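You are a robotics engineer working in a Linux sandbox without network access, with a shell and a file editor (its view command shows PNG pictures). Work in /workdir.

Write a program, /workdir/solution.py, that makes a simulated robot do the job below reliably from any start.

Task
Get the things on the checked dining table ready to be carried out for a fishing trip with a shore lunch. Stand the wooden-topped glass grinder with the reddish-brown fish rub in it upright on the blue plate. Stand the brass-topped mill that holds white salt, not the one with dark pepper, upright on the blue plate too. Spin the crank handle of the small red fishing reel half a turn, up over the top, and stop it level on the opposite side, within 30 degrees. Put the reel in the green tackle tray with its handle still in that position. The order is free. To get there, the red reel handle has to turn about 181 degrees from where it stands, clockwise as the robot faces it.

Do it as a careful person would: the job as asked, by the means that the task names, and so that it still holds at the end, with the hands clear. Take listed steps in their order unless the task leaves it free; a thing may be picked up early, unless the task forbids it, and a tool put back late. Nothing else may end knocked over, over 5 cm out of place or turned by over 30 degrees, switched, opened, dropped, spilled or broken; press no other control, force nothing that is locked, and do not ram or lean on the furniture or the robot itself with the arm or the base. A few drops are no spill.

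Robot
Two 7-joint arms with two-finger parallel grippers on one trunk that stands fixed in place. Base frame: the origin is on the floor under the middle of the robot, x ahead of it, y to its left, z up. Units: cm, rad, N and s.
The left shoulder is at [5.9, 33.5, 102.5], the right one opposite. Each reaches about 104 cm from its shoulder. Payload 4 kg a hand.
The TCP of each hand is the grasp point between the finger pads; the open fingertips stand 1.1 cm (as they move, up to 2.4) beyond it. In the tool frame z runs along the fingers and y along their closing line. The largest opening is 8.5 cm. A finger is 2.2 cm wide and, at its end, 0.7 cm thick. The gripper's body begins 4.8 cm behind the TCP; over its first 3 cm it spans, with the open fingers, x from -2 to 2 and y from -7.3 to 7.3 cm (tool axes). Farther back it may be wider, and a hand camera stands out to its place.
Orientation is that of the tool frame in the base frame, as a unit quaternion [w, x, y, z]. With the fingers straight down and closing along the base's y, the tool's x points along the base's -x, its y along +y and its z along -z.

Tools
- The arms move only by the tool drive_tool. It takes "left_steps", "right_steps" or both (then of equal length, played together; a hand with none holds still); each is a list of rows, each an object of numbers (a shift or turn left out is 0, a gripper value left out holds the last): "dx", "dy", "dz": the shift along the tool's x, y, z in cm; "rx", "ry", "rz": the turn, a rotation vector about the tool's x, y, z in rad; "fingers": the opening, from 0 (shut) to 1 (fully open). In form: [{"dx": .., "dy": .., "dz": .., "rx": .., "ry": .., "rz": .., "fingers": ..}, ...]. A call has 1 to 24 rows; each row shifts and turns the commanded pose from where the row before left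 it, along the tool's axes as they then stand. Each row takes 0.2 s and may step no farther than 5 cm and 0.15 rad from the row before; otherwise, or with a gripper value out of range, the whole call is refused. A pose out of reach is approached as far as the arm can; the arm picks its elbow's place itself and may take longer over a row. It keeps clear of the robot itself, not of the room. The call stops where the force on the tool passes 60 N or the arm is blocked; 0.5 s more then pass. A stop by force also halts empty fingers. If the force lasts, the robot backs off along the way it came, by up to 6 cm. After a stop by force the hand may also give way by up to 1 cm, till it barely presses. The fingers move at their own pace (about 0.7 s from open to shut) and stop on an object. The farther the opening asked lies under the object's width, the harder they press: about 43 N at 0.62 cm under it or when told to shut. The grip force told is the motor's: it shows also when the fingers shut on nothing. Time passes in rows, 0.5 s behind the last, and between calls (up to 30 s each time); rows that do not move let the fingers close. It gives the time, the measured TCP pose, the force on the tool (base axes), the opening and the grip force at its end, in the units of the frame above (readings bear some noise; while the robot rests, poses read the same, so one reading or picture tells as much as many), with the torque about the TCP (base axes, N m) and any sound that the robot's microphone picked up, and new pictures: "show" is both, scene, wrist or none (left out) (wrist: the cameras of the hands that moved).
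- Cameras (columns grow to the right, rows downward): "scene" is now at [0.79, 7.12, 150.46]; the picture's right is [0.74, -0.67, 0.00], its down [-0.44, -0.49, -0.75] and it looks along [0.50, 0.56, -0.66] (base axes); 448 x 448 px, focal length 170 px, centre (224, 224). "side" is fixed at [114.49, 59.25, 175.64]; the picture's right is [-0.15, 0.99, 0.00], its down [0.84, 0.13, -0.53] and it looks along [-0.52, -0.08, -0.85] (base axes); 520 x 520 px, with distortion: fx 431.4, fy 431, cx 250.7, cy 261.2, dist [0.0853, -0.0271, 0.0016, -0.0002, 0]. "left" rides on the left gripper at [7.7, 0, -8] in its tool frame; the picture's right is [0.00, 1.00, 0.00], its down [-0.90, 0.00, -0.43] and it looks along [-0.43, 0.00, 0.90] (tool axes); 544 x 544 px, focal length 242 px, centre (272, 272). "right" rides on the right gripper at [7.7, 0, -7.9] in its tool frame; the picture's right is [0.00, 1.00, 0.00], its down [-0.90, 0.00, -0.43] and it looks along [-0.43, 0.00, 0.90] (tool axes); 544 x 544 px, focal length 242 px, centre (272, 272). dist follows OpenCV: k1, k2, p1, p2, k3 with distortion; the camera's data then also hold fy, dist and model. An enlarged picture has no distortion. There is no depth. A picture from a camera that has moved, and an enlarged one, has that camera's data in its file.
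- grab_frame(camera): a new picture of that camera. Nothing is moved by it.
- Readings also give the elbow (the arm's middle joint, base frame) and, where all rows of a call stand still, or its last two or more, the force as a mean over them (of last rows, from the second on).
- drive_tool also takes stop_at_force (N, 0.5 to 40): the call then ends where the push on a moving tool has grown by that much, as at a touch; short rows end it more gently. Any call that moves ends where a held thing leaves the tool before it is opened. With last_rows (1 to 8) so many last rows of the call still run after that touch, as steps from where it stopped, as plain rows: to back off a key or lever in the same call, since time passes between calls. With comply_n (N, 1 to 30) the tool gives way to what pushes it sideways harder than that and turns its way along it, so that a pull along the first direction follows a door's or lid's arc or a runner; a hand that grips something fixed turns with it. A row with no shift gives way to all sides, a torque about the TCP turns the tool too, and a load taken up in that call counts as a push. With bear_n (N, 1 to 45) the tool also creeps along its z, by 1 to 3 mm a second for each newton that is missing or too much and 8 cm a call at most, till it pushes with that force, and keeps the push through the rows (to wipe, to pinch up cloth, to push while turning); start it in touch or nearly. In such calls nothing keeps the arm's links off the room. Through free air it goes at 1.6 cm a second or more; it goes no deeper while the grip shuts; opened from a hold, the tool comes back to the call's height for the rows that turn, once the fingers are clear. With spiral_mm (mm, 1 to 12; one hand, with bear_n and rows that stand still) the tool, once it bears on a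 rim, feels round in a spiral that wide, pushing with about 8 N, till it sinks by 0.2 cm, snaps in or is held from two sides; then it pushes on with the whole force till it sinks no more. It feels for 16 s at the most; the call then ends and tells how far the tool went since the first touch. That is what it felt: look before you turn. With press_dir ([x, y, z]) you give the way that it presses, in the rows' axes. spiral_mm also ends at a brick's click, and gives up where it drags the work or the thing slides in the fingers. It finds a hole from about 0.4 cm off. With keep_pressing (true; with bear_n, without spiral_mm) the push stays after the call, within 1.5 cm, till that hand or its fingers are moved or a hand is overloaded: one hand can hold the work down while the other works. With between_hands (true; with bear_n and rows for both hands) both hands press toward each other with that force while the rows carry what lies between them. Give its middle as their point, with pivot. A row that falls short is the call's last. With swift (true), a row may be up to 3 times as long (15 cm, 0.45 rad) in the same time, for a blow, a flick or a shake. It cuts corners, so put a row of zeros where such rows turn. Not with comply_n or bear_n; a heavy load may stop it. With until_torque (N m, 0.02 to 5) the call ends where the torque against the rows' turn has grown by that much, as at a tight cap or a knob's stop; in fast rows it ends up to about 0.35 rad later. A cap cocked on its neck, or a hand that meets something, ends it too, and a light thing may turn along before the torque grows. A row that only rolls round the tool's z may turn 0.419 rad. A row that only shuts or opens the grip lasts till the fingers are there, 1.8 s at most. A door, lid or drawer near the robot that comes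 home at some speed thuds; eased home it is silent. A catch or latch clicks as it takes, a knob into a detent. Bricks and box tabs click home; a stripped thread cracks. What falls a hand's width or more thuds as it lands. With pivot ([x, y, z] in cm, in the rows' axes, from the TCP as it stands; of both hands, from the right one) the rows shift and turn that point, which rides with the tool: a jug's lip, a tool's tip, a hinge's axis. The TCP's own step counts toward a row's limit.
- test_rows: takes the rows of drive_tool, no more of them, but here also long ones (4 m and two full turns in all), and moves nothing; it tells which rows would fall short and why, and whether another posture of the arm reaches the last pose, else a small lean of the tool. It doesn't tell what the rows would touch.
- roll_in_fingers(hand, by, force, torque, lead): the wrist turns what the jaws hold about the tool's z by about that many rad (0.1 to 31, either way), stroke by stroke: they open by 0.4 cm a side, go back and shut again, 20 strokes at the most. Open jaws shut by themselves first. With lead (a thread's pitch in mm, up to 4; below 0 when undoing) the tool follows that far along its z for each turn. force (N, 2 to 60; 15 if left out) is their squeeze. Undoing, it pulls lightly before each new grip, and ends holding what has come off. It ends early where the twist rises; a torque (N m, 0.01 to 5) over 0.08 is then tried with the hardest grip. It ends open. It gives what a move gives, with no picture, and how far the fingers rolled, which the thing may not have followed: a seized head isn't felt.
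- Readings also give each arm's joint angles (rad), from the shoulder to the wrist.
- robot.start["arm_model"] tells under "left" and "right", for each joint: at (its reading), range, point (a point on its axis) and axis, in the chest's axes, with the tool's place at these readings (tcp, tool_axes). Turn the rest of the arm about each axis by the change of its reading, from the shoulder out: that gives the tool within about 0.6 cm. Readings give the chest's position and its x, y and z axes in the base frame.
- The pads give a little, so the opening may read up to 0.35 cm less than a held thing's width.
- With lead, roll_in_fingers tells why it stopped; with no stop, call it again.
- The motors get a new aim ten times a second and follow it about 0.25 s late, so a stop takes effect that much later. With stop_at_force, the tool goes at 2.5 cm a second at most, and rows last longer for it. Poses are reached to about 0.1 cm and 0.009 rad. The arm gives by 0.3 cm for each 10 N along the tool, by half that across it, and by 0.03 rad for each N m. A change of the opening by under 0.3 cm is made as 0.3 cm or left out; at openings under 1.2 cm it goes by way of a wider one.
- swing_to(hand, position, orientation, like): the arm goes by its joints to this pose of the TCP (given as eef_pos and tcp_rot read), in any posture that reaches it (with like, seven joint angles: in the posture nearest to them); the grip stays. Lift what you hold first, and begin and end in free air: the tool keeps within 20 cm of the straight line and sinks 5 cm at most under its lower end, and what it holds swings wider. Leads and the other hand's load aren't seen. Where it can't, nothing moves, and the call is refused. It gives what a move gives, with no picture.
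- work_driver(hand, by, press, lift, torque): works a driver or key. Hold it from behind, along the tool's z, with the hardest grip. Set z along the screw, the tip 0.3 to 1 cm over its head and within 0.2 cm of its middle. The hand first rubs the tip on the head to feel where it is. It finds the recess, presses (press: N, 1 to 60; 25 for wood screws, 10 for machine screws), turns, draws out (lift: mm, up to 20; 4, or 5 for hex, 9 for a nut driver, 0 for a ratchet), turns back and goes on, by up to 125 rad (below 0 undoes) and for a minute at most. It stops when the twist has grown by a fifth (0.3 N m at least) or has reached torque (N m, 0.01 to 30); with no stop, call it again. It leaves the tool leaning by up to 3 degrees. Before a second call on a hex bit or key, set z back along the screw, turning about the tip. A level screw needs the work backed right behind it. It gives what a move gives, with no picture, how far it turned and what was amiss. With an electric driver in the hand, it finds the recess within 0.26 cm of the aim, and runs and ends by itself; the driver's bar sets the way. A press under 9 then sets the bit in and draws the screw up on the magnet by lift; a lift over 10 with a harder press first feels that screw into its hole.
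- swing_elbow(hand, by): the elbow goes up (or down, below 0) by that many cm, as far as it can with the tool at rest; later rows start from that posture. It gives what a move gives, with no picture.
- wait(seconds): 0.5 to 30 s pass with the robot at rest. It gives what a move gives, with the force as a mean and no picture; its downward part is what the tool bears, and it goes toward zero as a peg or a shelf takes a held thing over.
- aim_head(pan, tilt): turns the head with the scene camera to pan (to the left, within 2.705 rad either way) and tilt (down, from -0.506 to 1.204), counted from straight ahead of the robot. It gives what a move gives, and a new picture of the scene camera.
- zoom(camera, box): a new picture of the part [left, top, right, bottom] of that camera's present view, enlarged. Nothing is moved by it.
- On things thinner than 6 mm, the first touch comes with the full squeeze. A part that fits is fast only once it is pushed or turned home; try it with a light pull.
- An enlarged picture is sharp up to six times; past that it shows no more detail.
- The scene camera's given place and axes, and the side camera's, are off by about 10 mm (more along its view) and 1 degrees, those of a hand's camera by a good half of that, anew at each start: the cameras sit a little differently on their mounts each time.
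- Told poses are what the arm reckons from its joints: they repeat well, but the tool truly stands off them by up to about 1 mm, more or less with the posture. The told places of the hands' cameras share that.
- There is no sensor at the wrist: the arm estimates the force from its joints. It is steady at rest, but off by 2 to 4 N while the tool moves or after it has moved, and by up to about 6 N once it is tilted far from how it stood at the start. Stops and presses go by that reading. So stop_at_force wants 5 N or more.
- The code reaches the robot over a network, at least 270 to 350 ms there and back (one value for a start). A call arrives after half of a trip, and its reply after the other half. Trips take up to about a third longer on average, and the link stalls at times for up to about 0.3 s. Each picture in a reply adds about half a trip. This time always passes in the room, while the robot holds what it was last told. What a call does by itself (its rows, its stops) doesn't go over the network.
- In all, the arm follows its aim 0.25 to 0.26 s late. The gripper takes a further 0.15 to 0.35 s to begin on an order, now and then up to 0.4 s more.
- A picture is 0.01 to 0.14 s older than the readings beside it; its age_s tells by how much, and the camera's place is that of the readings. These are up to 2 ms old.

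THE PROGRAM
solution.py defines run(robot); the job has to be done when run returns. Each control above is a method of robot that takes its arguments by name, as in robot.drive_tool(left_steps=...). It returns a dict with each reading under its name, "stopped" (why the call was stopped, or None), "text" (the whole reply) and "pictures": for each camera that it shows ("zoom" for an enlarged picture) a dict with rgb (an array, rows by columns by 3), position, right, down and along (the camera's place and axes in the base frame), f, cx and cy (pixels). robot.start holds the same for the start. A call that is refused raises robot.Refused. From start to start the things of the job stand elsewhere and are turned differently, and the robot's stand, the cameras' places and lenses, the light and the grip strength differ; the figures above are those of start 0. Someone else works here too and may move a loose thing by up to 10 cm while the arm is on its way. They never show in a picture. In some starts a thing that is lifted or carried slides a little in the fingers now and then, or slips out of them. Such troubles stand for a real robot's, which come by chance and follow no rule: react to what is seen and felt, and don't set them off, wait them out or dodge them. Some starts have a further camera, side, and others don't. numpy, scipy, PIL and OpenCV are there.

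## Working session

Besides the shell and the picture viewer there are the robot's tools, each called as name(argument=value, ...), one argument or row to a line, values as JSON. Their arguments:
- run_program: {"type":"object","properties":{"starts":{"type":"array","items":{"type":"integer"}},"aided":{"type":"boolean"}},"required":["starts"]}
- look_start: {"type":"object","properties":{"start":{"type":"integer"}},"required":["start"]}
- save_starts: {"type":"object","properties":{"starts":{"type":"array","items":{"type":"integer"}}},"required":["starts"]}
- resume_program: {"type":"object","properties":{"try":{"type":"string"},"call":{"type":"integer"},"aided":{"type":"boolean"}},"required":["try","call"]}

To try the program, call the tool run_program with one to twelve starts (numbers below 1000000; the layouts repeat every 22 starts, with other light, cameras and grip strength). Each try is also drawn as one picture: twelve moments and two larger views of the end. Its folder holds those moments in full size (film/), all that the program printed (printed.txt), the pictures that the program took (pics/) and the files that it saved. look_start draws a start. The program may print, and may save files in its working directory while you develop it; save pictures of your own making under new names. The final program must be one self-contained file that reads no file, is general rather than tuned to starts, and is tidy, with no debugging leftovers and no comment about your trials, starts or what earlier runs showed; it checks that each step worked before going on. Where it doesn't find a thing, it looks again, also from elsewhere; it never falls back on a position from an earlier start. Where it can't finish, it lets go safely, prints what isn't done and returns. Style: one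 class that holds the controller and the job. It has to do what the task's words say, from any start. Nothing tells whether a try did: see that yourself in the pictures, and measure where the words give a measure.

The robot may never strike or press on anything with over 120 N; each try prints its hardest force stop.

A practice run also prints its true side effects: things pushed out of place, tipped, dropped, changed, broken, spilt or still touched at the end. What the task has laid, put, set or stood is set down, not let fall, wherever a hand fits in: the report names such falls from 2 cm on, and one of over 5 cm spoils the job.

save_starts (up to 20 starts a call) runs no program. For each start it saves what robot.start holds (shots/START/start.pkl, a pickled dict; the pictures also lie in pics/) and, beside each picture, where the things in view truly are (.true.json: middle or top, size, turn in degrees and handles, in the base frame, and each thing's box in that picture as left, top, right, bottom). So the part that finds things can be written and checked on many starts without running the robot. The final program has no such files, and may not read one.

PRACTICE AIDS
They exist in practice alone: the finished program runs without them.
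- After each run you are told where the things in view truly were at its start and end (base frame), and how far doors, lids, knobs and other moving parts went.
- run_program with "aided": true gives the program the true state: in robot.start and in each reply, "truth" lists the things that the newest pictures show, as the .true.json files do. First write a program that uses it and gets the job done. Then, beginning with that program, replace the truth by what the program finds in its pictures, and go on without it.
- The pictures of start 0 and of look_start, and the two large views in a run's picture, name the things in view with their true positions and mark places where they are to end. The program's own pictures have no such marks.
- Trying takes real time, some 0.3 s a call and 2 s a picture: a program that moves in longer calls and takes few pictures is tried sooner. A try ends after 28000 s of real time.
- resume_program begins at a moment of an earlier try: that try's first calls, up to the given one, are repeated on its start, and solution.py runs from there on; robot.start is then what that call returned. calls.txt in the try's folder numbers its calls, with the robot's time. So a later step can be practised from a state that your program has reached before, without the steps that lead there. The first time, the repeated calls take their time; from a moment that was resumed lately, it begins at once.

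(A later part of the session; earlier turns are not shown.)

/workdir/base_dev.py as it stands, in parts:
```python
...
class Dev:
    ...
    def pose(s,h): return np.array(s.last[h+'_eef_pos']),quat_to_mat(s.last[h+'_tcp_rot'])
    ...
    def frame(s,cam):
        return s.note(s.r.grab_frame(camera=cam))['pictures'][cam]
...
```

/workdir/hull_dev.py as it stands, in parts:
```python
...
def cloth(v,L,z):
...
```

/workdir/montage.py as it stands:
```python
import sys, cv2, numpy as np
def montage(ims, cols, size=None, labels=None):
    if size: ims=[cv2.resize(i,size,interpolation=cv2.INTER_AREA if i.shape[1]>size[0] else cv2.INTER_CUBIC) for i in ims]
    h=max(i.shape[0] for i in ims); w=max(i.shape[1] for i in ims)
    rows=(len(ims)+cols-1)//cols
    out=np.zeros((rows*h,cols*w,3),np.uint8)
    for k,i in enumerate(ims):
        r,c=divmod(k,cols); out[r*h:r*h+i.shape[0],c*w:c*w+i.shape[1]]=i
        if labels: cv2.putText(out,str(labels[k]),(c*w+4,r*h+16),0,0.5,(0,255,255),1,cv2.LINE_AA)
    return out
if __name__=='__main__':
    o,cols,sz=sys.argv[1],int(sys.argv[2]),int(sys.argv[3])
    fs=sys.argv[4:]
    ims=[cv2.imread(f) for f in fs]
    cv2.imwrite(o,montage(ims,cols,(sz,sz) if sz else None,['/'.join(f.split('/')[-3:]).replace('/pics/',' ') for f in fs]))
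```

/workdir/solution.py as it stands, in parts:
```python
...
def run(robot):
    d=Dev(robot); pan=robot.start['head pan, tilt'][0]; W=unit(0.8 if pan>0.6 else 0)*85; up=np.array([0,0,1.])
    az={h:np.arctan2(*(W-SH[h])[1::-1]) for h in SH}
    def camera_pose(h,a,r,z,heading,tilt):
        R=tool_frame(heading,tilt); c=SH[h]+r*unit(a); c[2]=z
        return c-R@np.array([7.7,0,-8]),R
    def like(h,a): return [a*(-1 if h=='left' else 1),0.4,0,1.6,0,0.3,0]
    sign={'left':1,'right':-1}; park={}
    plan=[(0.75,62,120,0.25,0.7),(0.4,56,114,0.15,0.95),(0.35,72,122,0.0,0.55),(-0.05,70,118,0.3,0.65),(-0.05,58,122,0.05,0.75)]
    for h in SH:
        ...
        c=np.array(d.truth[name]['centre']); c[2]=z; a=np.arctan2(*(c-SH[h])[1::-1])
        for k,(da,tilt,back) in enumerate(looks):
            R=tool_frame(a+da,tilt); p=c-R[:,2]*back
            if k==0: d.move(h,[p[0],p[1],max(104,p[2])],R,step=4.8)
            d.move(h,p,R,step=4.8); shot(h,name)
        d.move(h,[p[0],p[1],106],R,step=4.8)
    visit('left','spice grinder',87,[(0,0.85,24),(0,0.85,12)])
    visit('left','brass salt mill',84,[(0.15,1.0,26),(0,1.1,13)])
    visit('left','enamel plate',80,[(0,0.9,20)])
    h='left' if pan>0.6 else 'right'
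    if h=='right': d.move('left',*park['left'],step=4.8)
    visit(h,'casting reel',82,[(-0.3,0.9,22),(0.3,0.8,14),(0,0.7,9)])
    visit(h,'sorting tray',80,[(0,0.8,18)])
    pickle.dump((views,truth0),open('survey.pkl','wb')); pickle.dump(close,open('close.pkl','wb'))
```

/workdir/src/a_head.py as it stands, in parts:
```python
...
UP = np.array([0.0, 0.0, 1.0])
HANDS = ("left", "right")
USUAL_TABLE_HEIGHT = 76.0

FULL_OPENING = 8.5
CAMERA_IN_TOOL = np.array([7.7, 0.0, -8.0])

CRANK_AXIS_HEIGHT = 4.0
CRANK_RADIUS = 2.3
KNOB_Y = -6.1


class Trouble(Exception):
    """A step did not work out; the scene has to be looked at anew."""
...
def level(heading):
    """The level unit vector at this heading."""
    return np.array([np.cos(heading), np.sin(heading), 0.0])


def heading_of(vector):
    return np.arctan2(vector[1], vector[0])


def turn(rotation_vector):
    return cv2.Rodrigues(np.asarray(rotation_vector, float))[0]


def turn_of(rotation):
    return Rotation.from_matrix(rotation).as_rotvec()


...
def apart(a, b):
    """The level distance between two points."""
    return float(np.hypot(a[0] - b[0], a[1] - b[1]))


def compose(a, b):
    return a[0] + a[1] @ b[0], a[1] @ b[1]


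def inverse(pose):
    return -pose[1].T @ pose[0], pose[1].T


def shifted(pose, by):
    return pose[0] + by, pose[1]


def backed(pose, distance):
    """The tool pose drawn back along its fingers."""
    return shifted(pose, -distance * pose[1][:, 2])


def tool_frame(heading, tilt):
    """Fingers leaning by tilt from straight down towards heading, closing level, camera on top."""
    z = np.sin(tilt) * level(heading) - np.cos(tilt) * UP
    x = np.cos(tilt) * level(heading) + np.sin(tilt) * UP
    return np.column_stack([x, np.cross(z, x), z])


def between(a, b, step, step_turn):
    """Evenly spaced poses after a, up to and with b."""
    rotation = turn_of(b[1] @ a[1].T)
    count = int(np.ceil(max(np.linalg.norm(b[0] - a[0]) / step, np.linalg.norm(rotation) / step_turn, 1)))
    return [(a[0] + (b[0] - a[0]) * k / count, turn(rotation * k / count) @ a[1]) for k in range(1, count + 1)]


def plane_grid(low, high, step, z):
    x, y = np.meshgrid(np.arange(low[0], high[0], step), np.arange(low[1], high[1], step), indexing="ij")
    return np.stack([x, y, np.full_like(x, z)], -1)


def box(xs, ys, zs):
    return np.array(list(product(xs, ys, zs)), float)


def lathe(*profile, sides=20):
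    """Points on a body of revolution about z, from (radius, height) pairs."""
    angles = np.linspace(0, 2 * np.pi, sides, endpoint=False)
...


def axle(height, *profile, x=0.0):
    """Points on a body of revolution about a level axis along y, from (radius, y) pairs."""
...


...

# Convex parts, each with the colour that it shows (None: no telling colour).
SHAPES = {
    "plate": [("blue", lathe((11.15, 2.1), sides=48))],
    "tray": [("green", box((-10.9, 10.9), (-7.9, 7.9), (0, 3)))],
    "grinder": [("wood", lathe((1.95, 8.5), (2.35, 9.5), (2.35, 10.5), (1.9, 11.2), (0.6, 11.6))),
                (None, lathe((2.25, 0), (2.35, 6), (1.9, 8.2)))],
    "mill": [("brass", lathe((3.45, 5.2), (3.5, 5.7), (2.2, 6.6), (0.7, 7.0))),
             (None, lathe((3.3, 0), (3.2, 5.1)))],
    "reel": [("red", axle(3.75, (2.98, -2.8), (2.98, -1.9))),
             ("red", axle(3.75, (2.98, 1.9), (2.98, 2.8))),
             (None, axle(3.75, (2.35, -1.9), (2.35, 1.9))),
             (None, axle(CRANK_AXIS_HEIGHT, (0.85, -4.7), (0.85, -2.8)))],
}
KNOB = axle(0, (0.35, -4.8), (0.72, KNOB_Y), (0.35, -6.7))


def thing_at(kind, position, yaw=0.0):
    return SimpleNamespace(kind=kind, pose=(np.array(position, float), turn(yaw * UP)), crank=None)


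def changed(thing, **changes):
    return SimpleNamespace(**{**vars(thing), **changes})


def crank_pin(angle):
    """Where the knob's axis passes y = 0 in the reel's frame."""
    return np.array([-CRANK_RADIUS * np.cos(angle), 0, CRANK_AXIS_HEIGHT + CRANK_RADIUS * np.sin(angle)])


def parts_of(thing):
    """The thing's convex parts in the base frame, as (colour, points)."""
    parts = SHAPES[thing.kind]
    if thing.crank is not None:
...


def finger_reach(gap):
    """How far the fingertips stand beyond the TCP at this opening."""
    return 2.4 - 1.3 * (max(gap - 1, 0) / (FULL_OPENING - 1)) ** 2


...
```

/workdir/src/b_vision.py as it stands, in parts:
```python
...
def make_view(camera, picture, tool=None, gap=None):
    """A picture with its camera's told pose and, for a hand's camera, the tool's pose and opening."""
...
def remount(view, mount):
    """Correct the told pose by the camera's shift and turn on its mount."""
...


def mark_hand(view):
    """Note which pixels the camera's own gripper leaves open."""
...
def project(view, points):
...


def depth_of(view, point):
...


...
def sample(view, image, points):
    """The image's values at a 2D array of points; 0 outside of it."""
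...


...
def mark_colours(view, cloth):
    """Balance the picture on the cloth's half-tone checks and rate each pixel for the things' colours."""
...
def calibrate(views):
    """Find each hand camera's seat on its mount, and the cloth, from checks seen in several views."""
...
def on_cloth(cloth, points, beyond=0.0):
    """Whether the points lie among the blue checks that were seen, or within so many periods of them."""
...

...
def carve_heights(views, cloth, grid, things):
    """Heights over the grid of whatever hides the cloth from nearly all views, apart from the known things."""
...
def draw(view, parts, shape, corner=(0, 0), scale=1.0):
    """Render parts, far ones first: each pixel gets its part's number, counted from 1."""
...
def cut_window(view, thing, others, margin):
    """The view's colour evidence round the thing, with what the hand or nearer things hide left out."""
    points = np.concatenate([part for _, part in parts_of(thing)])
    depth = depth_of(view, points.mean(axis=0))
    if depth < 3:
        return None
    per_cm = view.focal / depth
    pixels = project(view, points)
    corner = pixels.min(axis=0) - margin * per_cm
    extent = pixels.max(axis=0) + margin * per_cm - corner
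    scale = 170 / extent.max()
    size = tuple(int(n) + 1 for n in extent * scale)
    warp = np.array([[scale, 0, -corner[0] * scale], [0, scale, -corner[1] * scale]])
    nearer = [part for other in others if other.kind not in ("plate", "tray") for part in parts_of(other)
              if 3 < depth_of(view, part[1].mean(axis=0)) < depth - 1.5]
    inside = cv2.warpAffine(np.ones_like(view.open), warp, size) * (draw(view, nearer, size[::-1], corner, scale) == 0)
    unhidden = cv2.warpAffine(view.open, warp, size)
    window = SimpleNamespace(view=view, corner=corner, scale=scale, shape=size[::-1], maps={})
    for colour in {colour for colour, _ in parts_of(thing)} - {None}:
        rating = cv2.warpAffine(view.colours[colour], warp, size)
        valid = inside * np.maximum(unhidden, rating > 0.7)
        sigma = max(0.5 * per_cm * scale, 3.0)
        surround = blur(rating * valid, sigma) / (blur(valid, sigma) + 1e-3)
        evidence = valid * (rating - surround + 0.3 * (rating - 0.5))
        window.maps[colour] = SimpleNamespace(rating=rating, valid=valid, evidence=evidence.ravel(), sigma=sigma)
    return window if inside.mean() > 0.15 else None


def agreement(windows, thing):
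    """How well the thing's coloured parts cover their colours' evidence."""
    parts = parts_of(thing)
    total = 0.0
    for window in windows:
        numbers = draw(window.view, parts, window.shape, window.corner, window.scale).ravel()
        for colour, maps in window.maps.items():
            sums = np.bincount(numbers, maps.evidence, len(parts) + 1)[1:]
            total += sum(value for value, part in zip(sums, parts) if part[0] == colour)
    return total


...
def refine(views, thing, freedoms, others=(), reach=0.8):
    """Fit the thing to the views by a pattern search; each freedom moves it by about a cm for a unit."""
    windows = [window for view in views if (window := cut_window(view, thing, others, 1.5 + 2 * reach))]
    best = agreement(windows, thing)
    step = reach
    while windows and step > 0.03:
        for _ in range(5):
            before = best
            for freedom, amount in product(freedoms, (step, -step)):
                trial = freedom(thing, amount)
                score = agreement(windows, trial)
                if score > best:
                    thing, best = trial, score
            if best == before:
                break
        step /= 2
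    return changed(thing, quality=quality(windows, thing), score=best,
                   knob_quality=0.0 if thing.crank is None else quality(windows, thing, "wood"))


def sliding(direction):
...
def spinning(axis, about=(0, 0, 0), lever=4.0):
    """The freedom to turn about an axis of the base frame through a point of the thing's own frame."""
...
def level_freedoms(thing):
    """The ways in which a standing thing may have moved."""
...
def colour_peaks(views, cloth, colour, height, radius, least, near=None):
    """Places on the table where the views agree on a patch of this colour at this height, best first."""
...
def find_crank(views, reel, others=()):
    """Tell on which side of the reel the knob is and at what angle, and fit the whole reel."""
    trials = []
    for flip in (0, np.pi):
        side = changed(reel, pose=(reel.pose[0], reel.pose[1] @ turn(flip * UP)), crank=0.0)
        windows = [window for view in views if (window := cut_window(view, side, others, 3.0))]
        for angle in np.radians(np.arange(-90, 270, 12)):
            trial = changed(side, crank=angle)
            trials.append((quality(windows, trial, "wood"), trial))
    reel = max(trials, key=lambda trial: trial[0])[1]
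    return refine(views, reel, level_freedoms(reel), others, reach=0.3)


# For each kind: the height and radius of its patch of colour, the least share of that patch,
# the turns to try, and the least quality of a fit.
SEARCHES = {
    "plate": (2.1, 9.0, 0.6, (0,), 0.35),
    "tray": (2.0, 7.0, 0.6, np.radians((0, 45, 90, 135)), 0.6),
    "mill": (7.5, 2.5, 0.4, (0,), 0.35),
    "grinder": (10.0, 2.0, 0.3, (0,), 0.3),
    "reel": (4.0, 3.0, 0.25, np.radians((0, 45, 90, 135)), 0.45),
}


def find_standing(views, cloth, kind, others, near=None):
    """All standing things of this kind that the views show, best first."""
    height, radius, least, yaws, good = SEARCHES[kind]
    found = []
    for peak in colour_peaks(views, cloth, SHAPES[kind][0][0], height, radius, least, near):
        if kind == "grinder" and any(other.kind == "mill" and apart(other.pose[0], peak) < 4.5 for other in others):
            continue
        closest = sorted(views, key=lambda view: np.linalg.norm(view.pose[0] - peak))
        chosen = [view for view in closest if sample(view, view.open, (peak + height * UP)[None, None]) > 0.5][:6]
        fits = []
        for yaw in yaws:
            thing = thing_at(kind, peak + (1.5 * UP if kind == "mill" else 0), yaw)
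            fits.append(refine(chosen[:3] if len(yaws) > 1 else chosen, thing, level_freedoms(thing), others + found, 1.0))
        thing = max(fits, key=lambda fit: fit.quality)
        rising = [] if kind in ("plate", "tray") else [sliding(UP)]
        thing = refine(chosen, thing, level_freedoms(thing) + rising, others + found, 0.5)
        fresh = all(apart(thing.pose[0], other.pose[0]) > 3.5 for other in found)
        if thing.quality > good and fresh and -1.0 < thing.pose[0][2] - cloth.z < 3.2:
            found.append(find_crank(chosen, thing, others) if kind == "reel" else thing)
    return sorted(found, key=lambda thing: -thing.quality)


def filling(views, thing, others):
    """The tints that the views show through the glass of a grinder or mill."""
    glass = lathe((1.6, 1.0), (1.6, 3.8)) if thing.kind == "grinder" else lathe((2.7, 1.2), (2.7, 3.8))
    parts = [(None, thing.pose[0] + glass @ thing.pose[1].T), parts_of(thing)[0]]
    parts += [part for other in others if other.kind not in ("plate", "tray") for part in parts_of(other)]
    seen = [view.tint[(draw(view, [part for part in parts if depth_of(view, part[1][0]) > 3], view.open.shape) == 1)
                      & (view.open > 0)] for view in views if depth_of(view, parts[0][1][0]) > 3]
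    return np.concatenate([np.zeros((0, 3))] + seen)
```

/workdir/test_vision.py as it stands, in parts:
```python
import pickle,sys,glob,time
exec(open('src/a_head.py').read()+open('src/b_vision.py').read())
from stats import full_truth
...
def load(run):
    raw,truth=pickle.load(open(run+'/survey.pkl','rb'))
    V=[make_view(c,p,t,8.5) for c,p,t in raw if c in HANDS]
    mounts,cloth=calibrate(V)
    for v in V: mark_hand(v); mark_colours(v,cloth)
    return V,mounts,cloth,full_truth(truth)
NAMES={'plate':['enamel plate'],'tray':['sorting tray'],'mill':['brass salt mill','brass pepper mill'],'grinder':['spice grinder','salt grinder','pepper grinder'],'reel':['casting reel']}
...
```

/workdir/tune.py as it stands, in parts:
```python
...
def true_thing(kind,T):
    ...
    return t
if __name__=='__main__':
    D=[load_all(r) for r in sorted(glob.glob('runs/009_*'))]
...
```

```bash
cd /workdir && python - <<'E'
import re
a=open('src/a_head.py').read()
i=a.index('# Convex parts, each with'); j=a.index('def thing_at')
a=a[:i]+'''# Convex parts, each with the colour that it shows (None: no telling colour).
SHAPES = {
    "plate": [("blue", lathe((11.15, 2.1), sides=48))],
    "tray": [("green", box((-10.9, 10.9), (-7.9, 7.9), (0, 3)))],
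    "grinder": [("wood", lathe((1.7, 8.65), (2.1, 9.5), (2.2, 10.5), (2.05, 11.2), (0.6, 11.6))),
                (None, lathe((2.25, 0), (2.35, 6), (1.9, 8.2)))],
    "mill": [("brass", lathe((3.3, 5.1), (3.45, 5.5), (2.0, 6.6), (0.7, 7.0))),
             (None, lathe((3.3, 0), (3.2, 5.0)))],
    "reel": [("red", axle(SPOOL_HEIGHT, (2.9, -2.72), (2.9, -1.95))),
             ("red", axle(SPOOL_HEIGHT, (2.9, 1.95), (2.9, 2.72))),
             (None, axle(SPOOL_HEIGHT, (2.33, -1.95), (2.33, 1.95))),
             (None, axle(CRANK_AXIS_HEIGHT, (0.8, -4.7), (0.8, -2.72)))],
}
KNOB = axle(0, (0.3, -4.9), (0.65, KNOB_Y), (0.35, -6.55))

# Points on the surfaces that the hand and its load have to keep clear of.
SOLIDS = {
    "plate": lathe((11.5, 2.2), (10.5, 1.9), (9.5, 1.5), (8.5, 1.0), sides=90),
    "tray": np.r_[box(np.arange(-11, 11.1, 0.5), (-8, -7.5, 7.5, 8), (1.5, 3)),
                  box((-11, -10.5, 10.5, 11), np.arange(-8, 8.1, 0.5), (1.5, 3))],
    "grinder": lathe(*product((2.4,), np.linspace(0, 11.7, 13)), (1.2, 11.7)),
    "mill": lathe(*product((3.5,), np.linspace(0, 9.5, 11)), (2.2, 9.5), (1.0, 9.5), sides=24),
    "reel": np.r_[axle(SPOOL_HEIGHT, *product((3.0,), np.linspace(-2.8, 2.8, 5))),
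                  box((-3.3, 0, 3.3), (-2.8, 0, 2.8), (0,)), box((-3, 0, 3), (-4.7, -6.8), (3.3, 4.7))],
}
FLOOR_HEIGHTS = {"plate": 0.5, "tray": 0.7}
PLATE_FLAT_RADIUS = 7.2
TRAY_HALF_INSIDE = np.array([10.4, 7.4])


'''+a[j:]
a=a.replace("CRANK_AXIS_HEIGHT = 4.0","SPOOL_HEIGHT = 3.78\nCRANK_AXIS_HEIGHT = 4.0").replace("KNOB_Y = -6.1\n","KNOB_Y = -6.1\nKNOB_WIDTH = 1.45\n")
a=a.replace('''FULL_OPENING = 8.5
''','''SHOULDERS = {"left": np.array([5.9, 33.5, 102.5]), "right": np.array([5.9, -33.5, 102.5])}
UPPER_ARM, FOREARM, WRIST_TO_TCP = 42.08, 31.43, 30.95
FULL_OPENING = 8.5
''')
a=a.replace('''def finger_reach(gap):''','''def placed(pose, points):
    return pose[0] + points @ pose[1].T


def holds(container, point):
    """Whether the point is over the plate's hollow or the tray's floor."""
    local = (point - container.pose[0]) @ container.pose[1]
    return np.hypot(*local[:2]) < 8.0 if container.kind == "plate" else np.all(np.abs(local[:2]) < TRAY_HALF_INSIDE)


def floor_under(point, table_z, things):
    """The height of the plate's or the tray's floor at this point, or else the table's."""
    return table_z + sum(FLOOR_HEIGHTS[t.kind] for t in things if t.kind in FLOOR_HEIGHTS and holds(t, point))


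def finger_reach(gap):''')
a+='''

def hand_spheres(gap):
    """Spheres that cover the gripper, its camera and the wrist, as rows of x, y, z and radius in the tool frame."""
    tip, half = finger_reach(gap), gap / 2
    joint, knuckle = np.array([half + 2.2, tip - 5.0]), np.array([5.3 + 0.08 * gap, -6.3 - 0.28 * gap])
    finger = [(x, half + 0.4, tip - back, 0.4) for x, back in product((-0.72, 0.72), (0.35, 1.2, 2.0, 2.8))]
    for x in (-0.45, 0.45):
        finger += [(x, half + 1.0, tip - 3.9, 1.0), (x, *joint, 1.05), (x, *(joint + knuckle) / 2, 1.1), (x, *knuckle, 1.1)]
    body = [(0, y, -7.5, 2.0) for y in (-2.2, 0, 2.2)] + [(0, 0, -10.5, 3.9), (0, 0, -13.5, 3.9)]
    body += [(0, 0, z, 4.7) for z in range(-18, -35, -4)] + [(7.5, 0, -9.5, 3.0), (5.0, 0, -12.0, 2.5)]
    return np.r_[finger, np.array(finger) * [1, -1, 1, 1], body]
'''
open('src/a_head.py','w').write(a)
b=open('src/b_vision.py').read()
i=b.index('# For each kind: the height and radius'); j=b.index('def filling')
b=b[:i]+'''# For each kind: the height and radius of its patch of colour, the least share of that patch,
# the turns to try, and the least quality of a fit.
SEARCHES = {
    "plate": (2.1, 9.0, 0.55, (0,), 0.25),
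    "tray": (2.0, 7.0, 0.55, np.radians(range(0, 180, 20)), 0.55),
    "mill": (7.0, 2.5, 0.35, (0,), 0.35),
    "grinder": (10.0, 2.0, 0.3, (0,), 0.3),
    "reel": (4.0, 3.5, 0.15, np.radians(range(0, 180, 20)), 0.45),
}


def settle(views, cloth, thing, others):
    """Fit the height too; a thing that is about as high as the table or a known floor stands on that."""
    if thing.kind in FLOOR_HEIGHTS:
        return thing
    thing = refine(views, thing, level_freedoms(thing) + [sliding(UP)], others, 0.5)
    above = thing.pose[0][2] - floor_under(thing.pose[0], cloth.z, others)
    if abs(above) < 0.9:
        thing = refine(views, sliding(UP)(thing, -above), level_freedoms(thing), others, 0.3)
    return thing


def find_standing(views, cloth, kind, others, near=None):
    """All standing things of this kind that the views show, best first."""
    height, radius, least, yaws, good = SEARCHES[kind]
    found = []
    for peak in colour_peaks(views, cloth, SHAPES[kind][0][0], height, radius, least, near):
        if kind == "grinder" and any(other.kind == "mill" and apart(other.pose[0], peak) < 4.5 for other in others):
            continue
        closest = sorted(views, key=lambda view: np.linalg.norm(view.pose[0] - peak))
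        chosen = [view for view in closest if sample(view, view.open, (peak + height * UP)[None, None]) > 0.5][:6]
        chosen = chosen or closest[:6]
        peak = peak + (1.5 * UP if kind == "mill" else 0)
        windows = cut_windows(chosen[:3], thing_at(kind, peak), others + found, 5.0)
        offsets = box(*[np.arange(-3, 3.1, 1.0)] * 2, (0,)) if kind in ("reel", "tray") else np.zeros((1, 3))
        thing = max((thing_at(kind, peak + offset, yaw) for offset, yaw in product(offsets, yaws)),
                    key=lambda trial: agreement(windows, trial))
        thing = refine(chosen, thing, level_freedoms(thing), others + found, 1.0)
        thing = settle(chosen, cloth, thing, others + found)
        fresh = all(apart(thing.pose[0], other.pose[0]) > 3.5 for other in found)
        if thing.quality > good and fresh and -1.0 < thing.pose[0][2] - cloth.z < 3.2:
            found.append(find_crank(chosen, thing, others) if kind == "reel" else thing)
    return sorted(found, key=lambda thing: -thing.quality)


'''+b[j:]
b=b.replace('''def agreement(windows, thing):''','''def cut_windows(views, thing, others, margin):
    return [window for view in views if (window := cut_window(view, thing, others, margin))]


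def agreement(windows, thing):''')
b=b.replace("windows = [window for view in views if (window := cut_window(view, thing, others, 1.5 + 2 * reach))]","windows = cut_windows(views, thing, others, 1.5 + 2 * reach)")
b=b.replace("windows = [window for view in views if (window := cut_window(view, side, others, 3.0))]","windows = cut_windows(views, side, others, 3.0)")
open('src/b_vision.py','w').write(b)
E
python test_vision.py runs/009_start* runs/006_start* runs/007_start8 | grep -v -E "pepper mill|salt grinder|tray|plate" | cut -c1-150
```

```text
runs/009_start22 75.99 1.8
   brass salt mill    err [ 0.16  0.08 -0.14] q 0.55 n 2916 r [-0.02  0.01  0.04  0.14] l [-0.89 -0.7  -0.58]
   pepper grinder     err [-0.01 -0.06 -0.01] q 0.69 n 1772 r [0.02 0.06 0.11 0.19] l [-1.31 -1.12 -0.94]
   spice grinder      err [ 0.18 -0.04 -0.01] q 0.68 n 2655 r [0.15 0.26 0.34 0.4 ] l [-1.17 -0.96 -0.77]
   casting reel       err [-0.04 -0.09 -0.01] q 0.69 yaw -0.8 crank 5 kq 0.58
   7.8
runs/009_start27 75.97 2.0
   brass salt mill    err [ 0.2  -0.12 -0.22] q 0.57 n 3826 r [-0.04  0.    0.04  0.12] l [-0.84 -0.68 -0.53]
   spice grinder      err [ 0.19 -0.07 -0.03] q 0.71 n 3447 r [0.06 0.17 0.26 0.35] l [-1.25 -1.04 -0.71]
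   pepper grinder     err [-0.12 -0.03 -0.03] q 0.62 n 1945 r [-0.08  0.06  0.13  0.21] l [-1.25 -0.8   0.1 ]
   casting reel       err [ 0.    0.05 -0.03] q 0.67 yaw -0.8 crank -2 kq 0.59
   7.7
runs/009_start29 75.94 1.8
   brass salt mill    err [ 0.23 -0.08 -0.18] q 0.59 n 3504 r [-0.03  0.02  0.06  0.14] l [-0.92 -0.77 -0.6 ]
   spice grinder      err [ 0.11 -0.01 -0.06] q 0.79 n 3378 r [0.01 0.2  0.3  0.37] l [-1.12 -0.94 -0.63]
   pepper grinder     err [-0.14 -0.01 -0.06] q 0.56 n 3558 r [-0.05  0.09  0.17  0.22] l [-1.12 -0.81 -0.17]
   casting reel       err [ 0.03  0.11 -0.06] q 0.71 yaw 0.1 crank -4 kq 0.64
   7.0
runs/009_start32 76.01 1.8
   brass salt mill    err [ 0.17 -0.11 -0.18] q 0.56 n 3736 r [-0.04  0.01  0.06  0.14] l [-0.87 -0.71 -0.52]
   spice grinder      err [ 0.11 -0.05  0.01] q 0.78 n 3441 r [0.03 0.2  0.3  0.37] l [-1.03 -0.86 -0.64]
   pepper grinder     err [-0.26 -0.02  0.01] q 0.60 n 1908 r [-0.14  0.06  0.14  0.22] l [-1.23 -0.79  0.2 ]
   casting reel       err [0.16 0.08 0.01] q 0.74 yaw 0.5 crank 4 kq 0.50
   6.8
runs/009_start33 75.94 1.7
   brass salt mill    err [ 0.11 -0.08 -0.12] q 0.61 n 3927 r [-0.03  0.02  0.06  0.14] l [-0.92 -0.72 -0.56]
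   spice grinder      err [ 0.06 -0.11 -0.06] q 0.70 n 3351 r [0.18 0.26 0.34 0.39] l [-1.21 -1.05 -0.92]
   pepper grinder     err [-0.2   0.   -0.06] q 0.58 n 3235 r [-0.16  0.04  0.13  0.2 ] l [-1.08 -0.73  0.05]
   casting reel       err [ 0.02 -0.04 -0.06] q 0.63 yaw -1.9 crank 2 kq 0.57
   6.6
runs/009_start36 76.01 1.8
   brass salt mill    err [ 0.33 -0.08 -0.27] q 0.60 n 3417 r [-0.03  0.02  0.06  0.12] l [-0.81 -0.66 -0.53]
   spice grinder      err [ 0.11 -0.14  0.01] q 0.76 n 3461 r [0.01 0.11 0.23 0.31] l [-1.17 -0.84 -0.33]
   pepper grinder     err [-0.16 -0.12  0.01] q 0.64 n 2138 r [-0.11  0.08  0.15  0.24] l [-1.3  -0.89  0.06]
   casting reel       err [0.02 0.12 0.01] q 0.71 yaw -0.2 crank -1 kq 0.53
   7.5
runs/009_start38 75.98 1.6
   brass salt mill    err [ 0.04 -0.2  -0.2 ] q 0.62 n 3389 r [-0.03  0.02  0.06  0.12] l [-0.88 -0.73 -0.58]
   spice grinder      err [-0.09 -0.27 -0.02] q 0.78 n 3450 r [0.18 0.27 0.35 0.4 ] l [-1.23 -1.06 -0.89]
   pepper grinder     err [-0.35 -0.14 -0.02] q 0.63 n 2046 r [-0.12  0.07  0.15  0.23] l [-1.39 -0.91  0.04]
   casting reel       err [ 0.02 -0.01 -0.02] q 0.72 yaw -0.3 crank -6 kq 0.67
   7.0
runs/009_start41 75.99 1.7
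   brass salt mill    err [ 0.29 -0.12 -0.32] q 0.58 n 3685 r [-0.02  0.03  0.06  0.11] l [-0.86 -0.69 -0.56]
   spice grinder      err [ 0.01 -0.08 -0.01] q 0.78 n 3422 r [0.03 0.15 0.28 0.35] l [-1.2  -0.94 -0.38]
   pepper grinder     err [-0.34 -0.25 -0.01] q 0.62 n 2096 r [-0.17  0.07  0.16  0.25] l [-1.28 -0.88  0.09]
   casting reel       err [ 0.05  0.   -0.01] q 0.73 yaw 0.5 crank -4 kq 0.44
   6.6
runs/006_start0 76.01 2.3
   brass salt mill    err [ 0.22  0.05 -0.11] q 0.54 n 3753 r [-0.03  0.    0.04  0.11] l [-0.91 -0.74 -0.63]
   spice grinder      err [0.19 0.05 0.01] q 0.72 n 3420 r [0.14 0.23 0.34 0.39] l [-1.19 -0.97 -0.72]
   pepper grinder     err [ 0.03 -0.09  0.01] q 0.68 n 1776 r [-0.    0.05  0.1   0.17] l [-1.32 -1.11 -0.9 ]
   casting reel       err [ 0.   -0.02  0.01] q 0.67 yaw 0.4 crank -4 kq 0.54
   8.1
runs/006_start1 75.95 2.2
   brass salt mill    err [ 0.28 -0.18 -0.27] q 0.57 n 3813 r [-0.04  0.    0.04  0.11] l [-0.82 -0.67 -0.54]
   spice grinder      err [ 0.17 -0.14 -0.05] q 0.72 n 4100 r [0.19 0.26 0.33 0.4 ] l [-1.31 -1.16 -0.97]
   pepper grinder     err [-0.09 -0.09 -0.05] q 0.63 n 2181 r [-0.09  0.06  0.13  0.17] l [-1.3  -0.82  0.05]
   casting reel       err [-0.04 -0.03 -0.05] q 0.66 yaw 0.4 crank -2 kq 0.59
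   6.9
runs/006_start3 76.04 1.6
   brass salt mill    err [ 0.2  -0.09 -0.08] q 0.57 n 3892 r [-0.03  0.01  0.04  0.1 ] l [-0.8  -0.67 -0.52]
   spice grinder      err [-0.06 -0.21  0.04] q 0.75 n 3719 r [0.23 0.31 0.39 0.44] l [-1.36 -1.15 -1.01]
   pepper grinder     err [-0.22 -0.21  0.04] q 0.52 n 1855 r [-0.16  0.08  0.16  0.22] l [-1.31 -0.85  0.14]
   casting reel       err [0.04 0.01 0.04] q 0.67 yaw -0.8 crank -2 kq 0.58
   6.2
runs/006_start4 75.98 1.6
   brass salt mill    err [ 0.21  0.08 -0.21] q 0.54 n 2283 r [-0.03  0.    0.04  0.11] l [-0.85 -0.67 -0.55]
   spice grinder      err [ 0.2  -0.04 -0.02] q 0.79 n 3359 r [-0.03  0.03  0.17  0.3 ] l [-0.94 -0.51 -0.21]
   pepper grinder     err [-0.08 -0.14 -0.02] q 0.66 n 1410 r [0.08 0.12 0.18 0.28] l [-1.4  -1.2  -0.99]
   casting reel       err [-0.02  0.07 -0.02] q 0.73 yaw 0.5 crank 0 kq 0.45
   5.8
runs/007_start8 76.0 1.4
   brass salt mill    err [ 0.22 -0.12 -0.37] q 0.59 n 3550 r [-0.02  0.02  0.06  0.12] l [-0.84 -0.66 -0.52]
   spice grinder      err [-0.01 -0.17  0.  ] q 0.79 n 3676 r [-0.02  0.1   0.21  0.27] l [-1.08 -0.84 -0.13]
   pepper grinder     err [-0.18 -0.12  0.  ] q 0.66 n 2244 r [-0.1   0.08  0.16  0.29] l [-1.35 -0.88  0.11]
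   casting reel       err [-0.31  0.04  0.  ] q 0.74 yaw 2.5 crank -5 kq 0.66
   5.6
```

```bash
cd /workdir && cat > dbg2.py <<'E'
from tune import *
ims=[]
for run in ['runs/006_start4','runs/007_start8','runs/009_start36']:
    V,mounts,cloth,truth=load(run)
    for name in('spice grinder','pepper grinder'):
        t=true_thing('grinder',truth[name]); c=t.pose[0]+[0,0,6]; row=[]
        for v in sorted(V,key=lambda v:np.linalg.norm(v.pose[0]-c)):
            u=project(v,c); r=int(8*v.focal/depth_of(v,c))
            if 10<u[0]<534 and 10<u[1]<534 and len(row)<6:
                im=cv2.resize(cv2.getRectSubPix(v.rgb,(2*r+1,2*r+1),tuple(u)),(180,180),interpolation=cv2.INTER_CUBIC)[...,::-1].copy()
                px=(project(v,placed(t.pose,lathe((1.6,1.0),(1.6,3.8))))-u)*180/(2*r+1)+89.5
                cv2.polylines(im,[cv2.convexHull(px.astype(np.int32))],True,(0,255,0),1); row.append(im)
        ims+=row+[np.zeros((180,180,3),np.uint8)]*(6-len(row))
cv2.imwrite('v/d.png',montage(ims,6))
E
python dbg2.py
```

```text
(no output)
```

View /workdir/v/d.png

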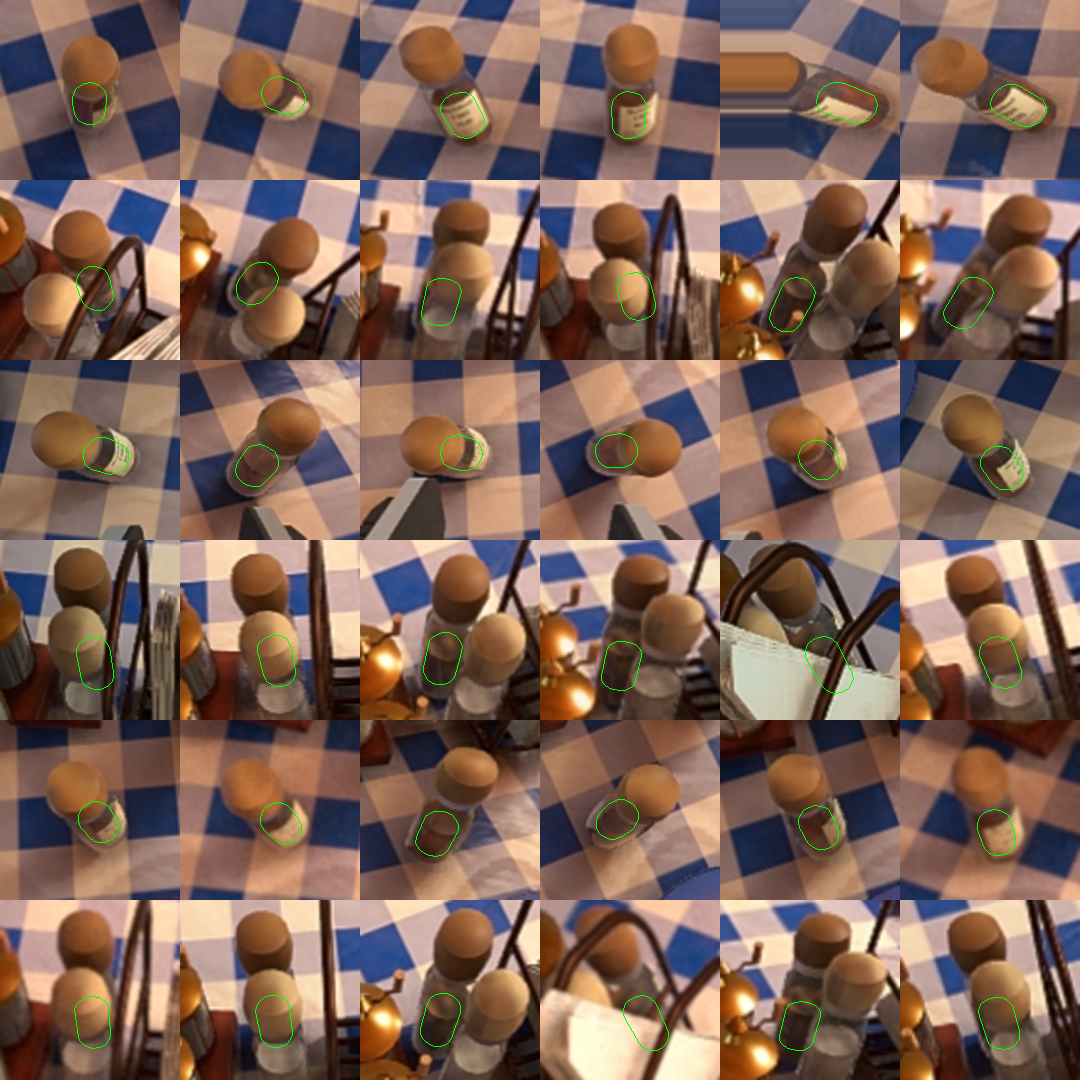

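```bash
cd /workdir && cat > dbg3.py <<'E'
from tune import *
def seen(views,thing,others,part):
    parts=[(None,placed(thing.pose,part))]+[p for o in others for p in parts_of(o)]
    return np.concatenate([v.tint[(draw(v,[p for p in parts if depth_of(v,p[1][0])>3],v.open.shape)==1)&(v.open>0)] for v in views if depth_of(v,parts[0][1][0])>3])
for run in sorted(glob.glob('runs/00[69]*'))+['runs/007_start8']:
    V,mounts,cloth,truth=load(run); o=run[5:].ljust(12)
    for name in NAMES['grinder']:
        t=true_thing('grinder',truth[name]); others=[true_thing(k,truth[n]) for k in('mill','grinder') for n in NAMES[k] if n!=name]
        f=filling(V,t,others); d=f[f[:,2]<-0.8]
        cap=seen(V,t,others,lathe((1.8,9.5),(1.8,11)))
        o+=' | dark %.2f red %.2f %.2f cap %s'%(len(d)/len(f),np.median(d[:,0]),np.percentile(d[:,0],75),' '.join('%5.2f'%x for x in np.median(cap,0)))
    print(o)
E
python dbg3.py
```

```text
006_start0   | dark 0.71 red 0.29 0.36 cap  0.22 -0.38 -0.65 | dark 0.62 red 0.05 0.08 cap  0.14 -0.23 -0.82 | dark 0.85 red 0.06 0.11 cap  0.27 -0.36 -1.01
006_start1   | dark 0.88 red 0.28 0.35 cap  0.23 -0.37 -0.66 | dark 0.50 red 0.05 0.07 cap  0.14 -0.21 -0.76 | dark 0.51 red 0.12 0.16 cap  0.28 -0.34 -0.96
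006_start3   | dark 0.97 red 0.32 0.39 cap  0.20 -0.40 -0.53 | dark 0.37 red 0.06 0.08 cap  0.14 -0.22 -0.65 | dark 0.55 red 0.15 0.20 cap  0.27 -0.34 -0.90
006_start4   | dark 0.33 red 0.24 0.31 cap  0.23 -0.38 -0.63 | dark 0.65 red 0.07 0.11 cap  0.14 -0.22 -0.70 | dark 0.89 red 0.12 0.19 cap  0.28 -0.34 -0.93
009_start22  | dark 0.72 red 0.30 0.36 cap  0.20 -0.40 -0.57 | dark 0.50 red 0.07 0.16 cap  0.14 -0.22 -0.80 | dark 0.87 red 0.06 0.12 cap  0.27 -0.34 -0.99
009_start27  | dark 0.72 red 0.22 0.31 cap  0.22 -0.38 -0.58 | dark 0.51 red 0.06 0.12 cap  0.13 -0.21 -0.61 | dark 0.50 red 0.13 0.18 cap  0.27 -0.34 -0.98
009_start29  | dark 0.62 red 0.28 0.35 cap  0.24 -0.39 -0.66 | dark 0.47 red 0.07 0.10 cap  0.14 -0.21 -0.66 | dark 0.50 red 0.14 0.19 cap  0.27 -0.34 -0.90
009_start32  | dark 0.58 red 0.28 0.34 cap  0.23 -0.38 -0.59 | dark 0.50 red 0.07 0.16 cap  0.13 -0.22 -0.58 | dark 0.51 red 0.14 0.19 cap  0.28 -0.37 -0.95
009_start33  | dark 0.89 red 0.28 0.35 cap  0.21 -0.38 -0.57 | dark 0.51 red 0.06 0.09 cap  0.10 -0.17 -0.68 | dark 0.39 red 0.12 0.17 cap  0.27 -0.31 -1.01
009_start36  | dark 0.52 red 0.23 0.29 cap  0.24 -0.38 -0.63 | dark 0.42 red 0.07 0.09 cap  0.13 -0.22 -0.61 | dark 0.56 red 0.14 0.19 cap  0.27 -0.34 -0.94
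009_start38  | dark 0.81 red 0.31 0.37 cap  0.23 -0.39 -0.67 | dark 0.45 red 0.08 0.10 cap  0.13 -0.22 -0.65 | dark 0.54 red 0.15 0.19 cap  0.28 -0.34 -0.96
009_start41  | dark 0.59 red 0.26 0.33 cap  0.22 -0.38 -0.58 | dark 0.51 red 0.08 0.13 cap  0.13 -0.21 -0.65 | dark 0.56 red 0.14 0.21 cap  0.28 -0.35 -1.01
007_start8   | dark 0.53 red 0.20 0.25 cap  0.24 -0.39 -0.65 | dark 0.48 red 0.07 0.11 cap  0.13 -0.22 -0.62 | dark 0.56 red 0.15 0.22 cap  0.28 -0.36 -0.94
```

```bash
cd /workdir && python - <<'E'
b=open('src/b_vision.py').read()
j=b.index('def filling')
b=b[:j]+'''def tints_seen(views, thing, region, things):
    """The tints that the views show of a region of the thing, where neither a top nor another thing hides it."""
    parts = [(None, placed(thing.pose, region))]
    parts += [part for other in things if other.kind not in FLOOR_HEIGHTS and other is not thing for part in parts_of(other)]
    if region[:, 2].max() < SHAPES[thing.kind][0][1][:, 2].min():
        parts.append(parts_of(thing)[0])
    seen = [np.zeros((0, 3))]
    for view in views:
        if depth_of(view, parts[0][1][0]) > 3:
            numbers = draw(view, [part for part in parts if depth_of(view, part[1][0]) > 3], view.open.shape)
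            seen.append(view.tint[(numbers == 1) & (view.open > 0)])
    return np.concatenate(seen)


def filling_rating(views, thing, things):
    """Above 0 for a mill with a white filling, and for a grinder with a reddish one under warm, light wood."""
    if thing.kind == "mill":
        filling = tints_seen(views, thing, lathe((2.7, 1.2), (2.7, 3.8)), things)
        return np.median(filling[:, 2]) + 1.02 if len(filling) > 30 else -1.0
    filling = tints_seen(views, thing, lathe((1.6, 1.0), (1.6, 3.8)), things)
    beside_label = filling[filling[:, 2] < -0.8]
    top = tints_seen(views, thing, lathe((1.8, 9.5), (1.8, 11.0)), things)
    if min(len(beside_label), len(top)) < 30:
        return -1.0
    return np.median(beside_label[:, 0]) + np.median(top, axis=0) @ [0, -1, 0.4] - 0.2
'''
b=b.replace('if other.kind not in ("plate", "tray") for part in parts_of(other)\n              if 3','if other.kind not in FLOOR_HEIGHTS for part in parts_of(other)\n              if 3')
open('src/b_vision.py','w').write(b)
E
cat > src/c_plan.py <<'E'
# ---------------------------------------------------------------- planning

def trace(start, route, step, step_turn):
    """The route's poses after start, filled in to small steps."""
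    return [pose for a, b in zip([start] + route, route) for pose in between(a, b, step, step_turn)]


def stacked(poses):
    return np.array([pose[0] for pose in poses]), np.array([pose[1] for pose in poses])


def unit(vectors):
    return vectors / (np.linalg.norm(vectors, axis=-1, keepdims=True) + 1e-9)


def strain(hand, poses):
    """How awkward the tool poses are for the arm with its elbow up; infinite where it can't take them."""
    positions, rotations = stacked(poses)
    fingers = rotations[:, :, 2]
    wrist = positions - WRIST_TO_TCP * fingers - SHOULDERS[hand]
    length, outward = np.linalg.norm(wrist, axis=1), unit(wrist * [1, 1, 0])
    spread = np.arccos(np.clip((length ** 2 + FOREARM ** 2 - UPPER_ARM ** 2) / (2 * length * FOREARM), -1, 1))
    slope = (np.arcsin(wrist[:, 2] / length) - spread)[:, None]
    forearm, top = np.cos(slope) * outward + np.sin(slope) * UP, np.cos(slope) * UP - np.sin(slope) * outward
    in_line = np.sum(forearm * fingers, axis=1)
    top = top - (np.sum(top * fingers, axis=1) / (1.001 + in_line))[:, None] * (forearm + fingers)
    twist = np.arccos(np.clip(np.sum(unit(top) * rotations[:, :, 0], axis=1), -1, 1))
    bend, out = np.arccos(np.clip(in_line, -1, 1)), np.hypot(wrist[:, 0], wrist[:, 1])
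    cost = (np.maximum(length - 64, 0) / 6) ** 2 + (np.maximum(38 - out, 0) / 8) ** 2
    cost += 0.3 * twist ** 2 + (np.maximum(bend - 1.6, 0) / 0.3) ** 2
    return np.where((length < 72.6) & (out > 24) & (bend < 2.0) & (twist < 2.5), cost, np.inf)


def gaps(scene, poses, spheres):
    """For each tool pose, the spheres' least distance from the table, the known things and the clutter."""
    positions, rotations = stacked(poses)
    centres = positions[:, None] + spheres[:, :3] @ rotations.transpose(0, 2, 1)
    found = [centres[..., 2] - scene.table_z]
    found += [tree.query(centres, distance_upper_bound=9.0)[0] for tree in (scene.known, scene.clutter)]
    return [(distance - spheres[:, 3]).min(axis=1) for distance in found]


def crowding(scene, poses, spheres, least=0.2):
    """How close the spheres come to anything; the clutter's outline is generous, so it may be grazed."""
    table, known, clutter = gaps(scene, poses, spheres)
    cost = 2 * np.exp(-np.maximum(table, 0) / 0.4) + 6 * np.exp(-np.maximum(np.minimum(known, clutter), -2) / 0.8)
    return np.where((table > 0.2) & (known > least) & (clutter > least - 1.2), cost, np.inf)


def visit_costs(scene, hand, poses, gap, hover):
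    """The cost of coming to each tool pose along the fingers, from hover cm away."""
    costs = strain(hand, poses)
    live = np.flatnonzero(np.isfinite(costs))
    if len(live):
        lines = [[backed(poses[k], distance) for k in live] for distance in np.linspace(0, hover, 4)]
        costs[live] = np.maximum(costs[live], strain(hand, lines[-1]))
        costs[live] += np.max([crowding(scene, line, hand_spheres(gap)) for line in lines], axis=0)
    return costs


def opening_for(width):
    return min(width + 3.0, FULL_OPENING)


def grasps_of(thing):
    """Ways to grip a standing thing, each with a cost, the tool's pose and the width between the pads."""
    if thing.kind != "reel":
        height, width, tilts = (4.2, 6.95, (1.1, 1.0, 1.2, 1.3)) if thing.kind == "mill" else (8.0, 4.7, (0.9, 0.75, 1.05, 1.2, 0.6))
        return [(0.15 * rank, backed((thing.pose[0] + height * UP, tool_frame(heading, tilt)), 0.3), width)
                for heading, (rank, tilt) in product(np.radians(range(0, 360, 10)), enumerate(tilts))]
    grasps = []
    for lean, pitch, side in product(np.radians(range(-42, 43, 7)), np.radians((0, -9, 9, -17, 17)), (1, -1)):
        pose = backed((SPOOL_HEIGHT * UP, reel_frame(lean, pitch, side)), 0.75)
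        grasps.append((1.5 * lean ** 2 + 6 * pitch ** 2, compose(thing.pose, pose), 4.6))
    for pitch, way, side in product(np.radians((25, 35, 45, 55)), (1, -1), (1, -1)):
        pose = backed((np.array([0, -2.2 * way, SPOOL_HEIGHT]), reel_frame(0, way * pitch, side)), 0.4)
        grasps.append((3 + pitch, compose(thing.pose, pose), 6.0))
    return grasps


def reel_frame(lean, pitch, side):
    """In the reel's frame: fingers down and closing across the crank's axis, pitched towards +y, leant about y."""
    z, x = np.array([0, np.sin(pitch), -np.cos(pitch)]), side * np.array([0, np.cos(pitch), np.sin(pitch)])
    return turn([0, lean, 0]) @ np.column_stack([x, np.cross(z, x), z])


def knob_grasp(reel, crank, lean, pitch, side):
    """The tool pose that pinches the knob near the fingertips, clear of the crank's arm."""
    frame = reel_frame(lean, pitch, side)
    offset = frame @ [-0.3 * side, 0, 0.8 - finger_reach(KNOB_WIDTH)]
    return compose(reel.pose, (crank_pin(crank) + [0, KNOB_Y, 0] + offset, frame))


def stroke_plans(scene, hand, reel, goal, pitches=np.radians((15, 0, 30, 42, 54))):
    """Ranges of lean in which the hand can work the crank all the way to the goal, best first."""
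    leans, cranks = np.radians(np.arange(-66, 67, 6)), np.linspace(reel.crank, goal, 4)
    plans = []
    for pitch, side in product(pitches, (1, -1)):
        poses = [knob_grasp(reel, crank, lean, pitch, side) for lean, crank in product(leans, cranks)]
        costs = visit_costs(scene, hand, poses, KNOB_OPENING, KNOB_HOVER).reshape(len(leans), -1).max(axis=1)
        for steps in (10, 8, 6):
            for k in range(len(leans) - steps):
                cost = costs[k:k + steps + 1].max() + 0.3 * (10 - steps) + 2 * (pitch - 0.2) ** 2 + abs(leans[k + steps // 2])
                plans.append(SimpleNamespace(cost=cost, hand=hand, pitch=pitch, side=side, leans=leans[[k, k + steps]]))
    return sorted((plan for plan in plans if np.isfinite(plan.cost)), key=lambda plan: plan.cost)


def load_spheres(thing, grip):
    """The held thing's surface, as spheres of no size in the tool frame."""
    points = placed(grip, SOLIDS[thing.kind][::2])
    return np.c_[points, np.zeros(len(points))]


def put_options(scene, hand, grip, width, spots):
    """Costs and tool poses for setting the held thing down on the spots, best first."""
    poses = [compose(spot, inverse(grip)) for _, spot in spots]
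    if not poses:
        return []
    costs = visit_costs(scene, hand, poses, min(width + RELEASE, FULL_OPENING), HOVER) + [cost for cost, _ in spots]
    return [(costs[k], poses[k]) for k in np.argsort(costs) if np.isfinite(costs[k])]


def carry_route(scene, hand, start, end, thing, grip, width):
    """The lowest clear way for a load between two tool poses, straight or by one detour; None if there is none."""
    spheres = np.r_[hand_spheres(width), load_spheres(thing, grip)]
    foot = compose(start, grip)[0][2] - start[0][2]
    middle = between(start, end, np.inf, np.inf)[0] if False else ((start[0] + end[0]) / 2, turn(turn_of(end[1] @ start[1].T) / 2) @ start[1])
    detours = [np.zeros(3)] + [radius * level(a) for radius, a in product((5, 10, 18), np.radians(range(0, 360, 45)))]
    at_ends = min(np.min(found) for found in gaps(scene, [start, end], spheres)[1:])
    best, best_cost = None, np.inf
    for height, detour in product((3.6, 5.0, 9.0, 14.0, 24.0), detours):
        z = scene.table_z + height - foot
        route = [shifted(pose, max(z - pose[0][2], 0) * UP) for pose in (start, shifted(middle, detour), end)] + [end]
        cost = 0.5 * height + 0.06 * np.linalg.norm(detour)
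        if cost < best_cost:
            poses = trace(start, route, 1.5, 0.08)
            cost += strain(hand, poses).max()
        if cost < best_cost:
            crowded = crowding(scene, poses, spheres, min(0.8, at_ends - 0.15))
            cost += 0.15 * crowded.sum()
        if cost < best_cost:
            best, best_cost = route, cost
    return best


def travel_route(scene, start, end):
    """A way for the empty hand, high over the loose things and clear of the tall ones."""
    spheres = hand_spheres(FULL_OPENING)
    for height in (22, 27, 32):
        route = [shifted(pose, max(scene.table_z + height - pose[0][2], 0) * UP) for pose in (start, end)]
        if min(np.min(found) for found in gaps(scene, trace(route[0], route[1:], 2.0, 0.1), spheres)) > 3.5:
            break
    return route + [end]


def survey_poses(hand, direction):
    """Tool poses from which this hand's camera sees the table that lies in that direction; the first is out of the way."""
    side = 1 if hand == "left" else -1
    ahead = heading_of(85 * level(direction) - SHOULDERS[hand])
    poses = []
    for aside, radius, z, heading, tilt in ((0.75, 62, 120, 0.25, 0.7), (0.4, 56, 114, 0.15, 0.95), (0.35, 72, 122, 0.0, 0.55),
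                                            (-0.05, 70, 118, 0.3, 0.65), (-0.05, 58, 122, 0.05, 0.75)):
        frame = tool_frame(ahead + side * heading, tilt)
        camera = SHOULDERS[hand] * [1, 1, 0] + radius * level(ahead + side * aside) + z * UP
        poses.append((camera - frame @ CAMERA_IN_TOOL, frame))
    return poses


E
sed -i 's/    middle = between(start, end, np.inf, np.inf)\[0\] if False else (\(.*\))$/    middle = \1/' src/c_plan.py; grep -n "middle =" src/c_plan.py
python - <<'E'
a=open('/workdir/src/a_head.py').read()
a=a.replace('''KNOB_WIDTH = 1.45
''','''KNOB_WIDTH = 1.45

HOVER, KNOB_HOVER = 11.0, 5.0       # the hand looks from this far back before it goes in
KNOB_OPENING = 3.6
RELEASE = 1.8                       # the fingers open by this much to let go
BRISK, CAREFUL, CREEPING = (4.5, 0.14), (1.8, 0.09), (0.2, 0.02)    # the step and turn of a row
''')
open('/workdir/src/a_head.py','w').write(a)
E
cat > src/d_job.py <<'E'
# ---------------------------------------------------------------- the job

class ShoreLunchJob:
    """Surveys the table with the hand cameras, then does each step and checks it by sight."""

    def __init__(self, robot):
        self.robot = robot
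        self.reading = robot.start
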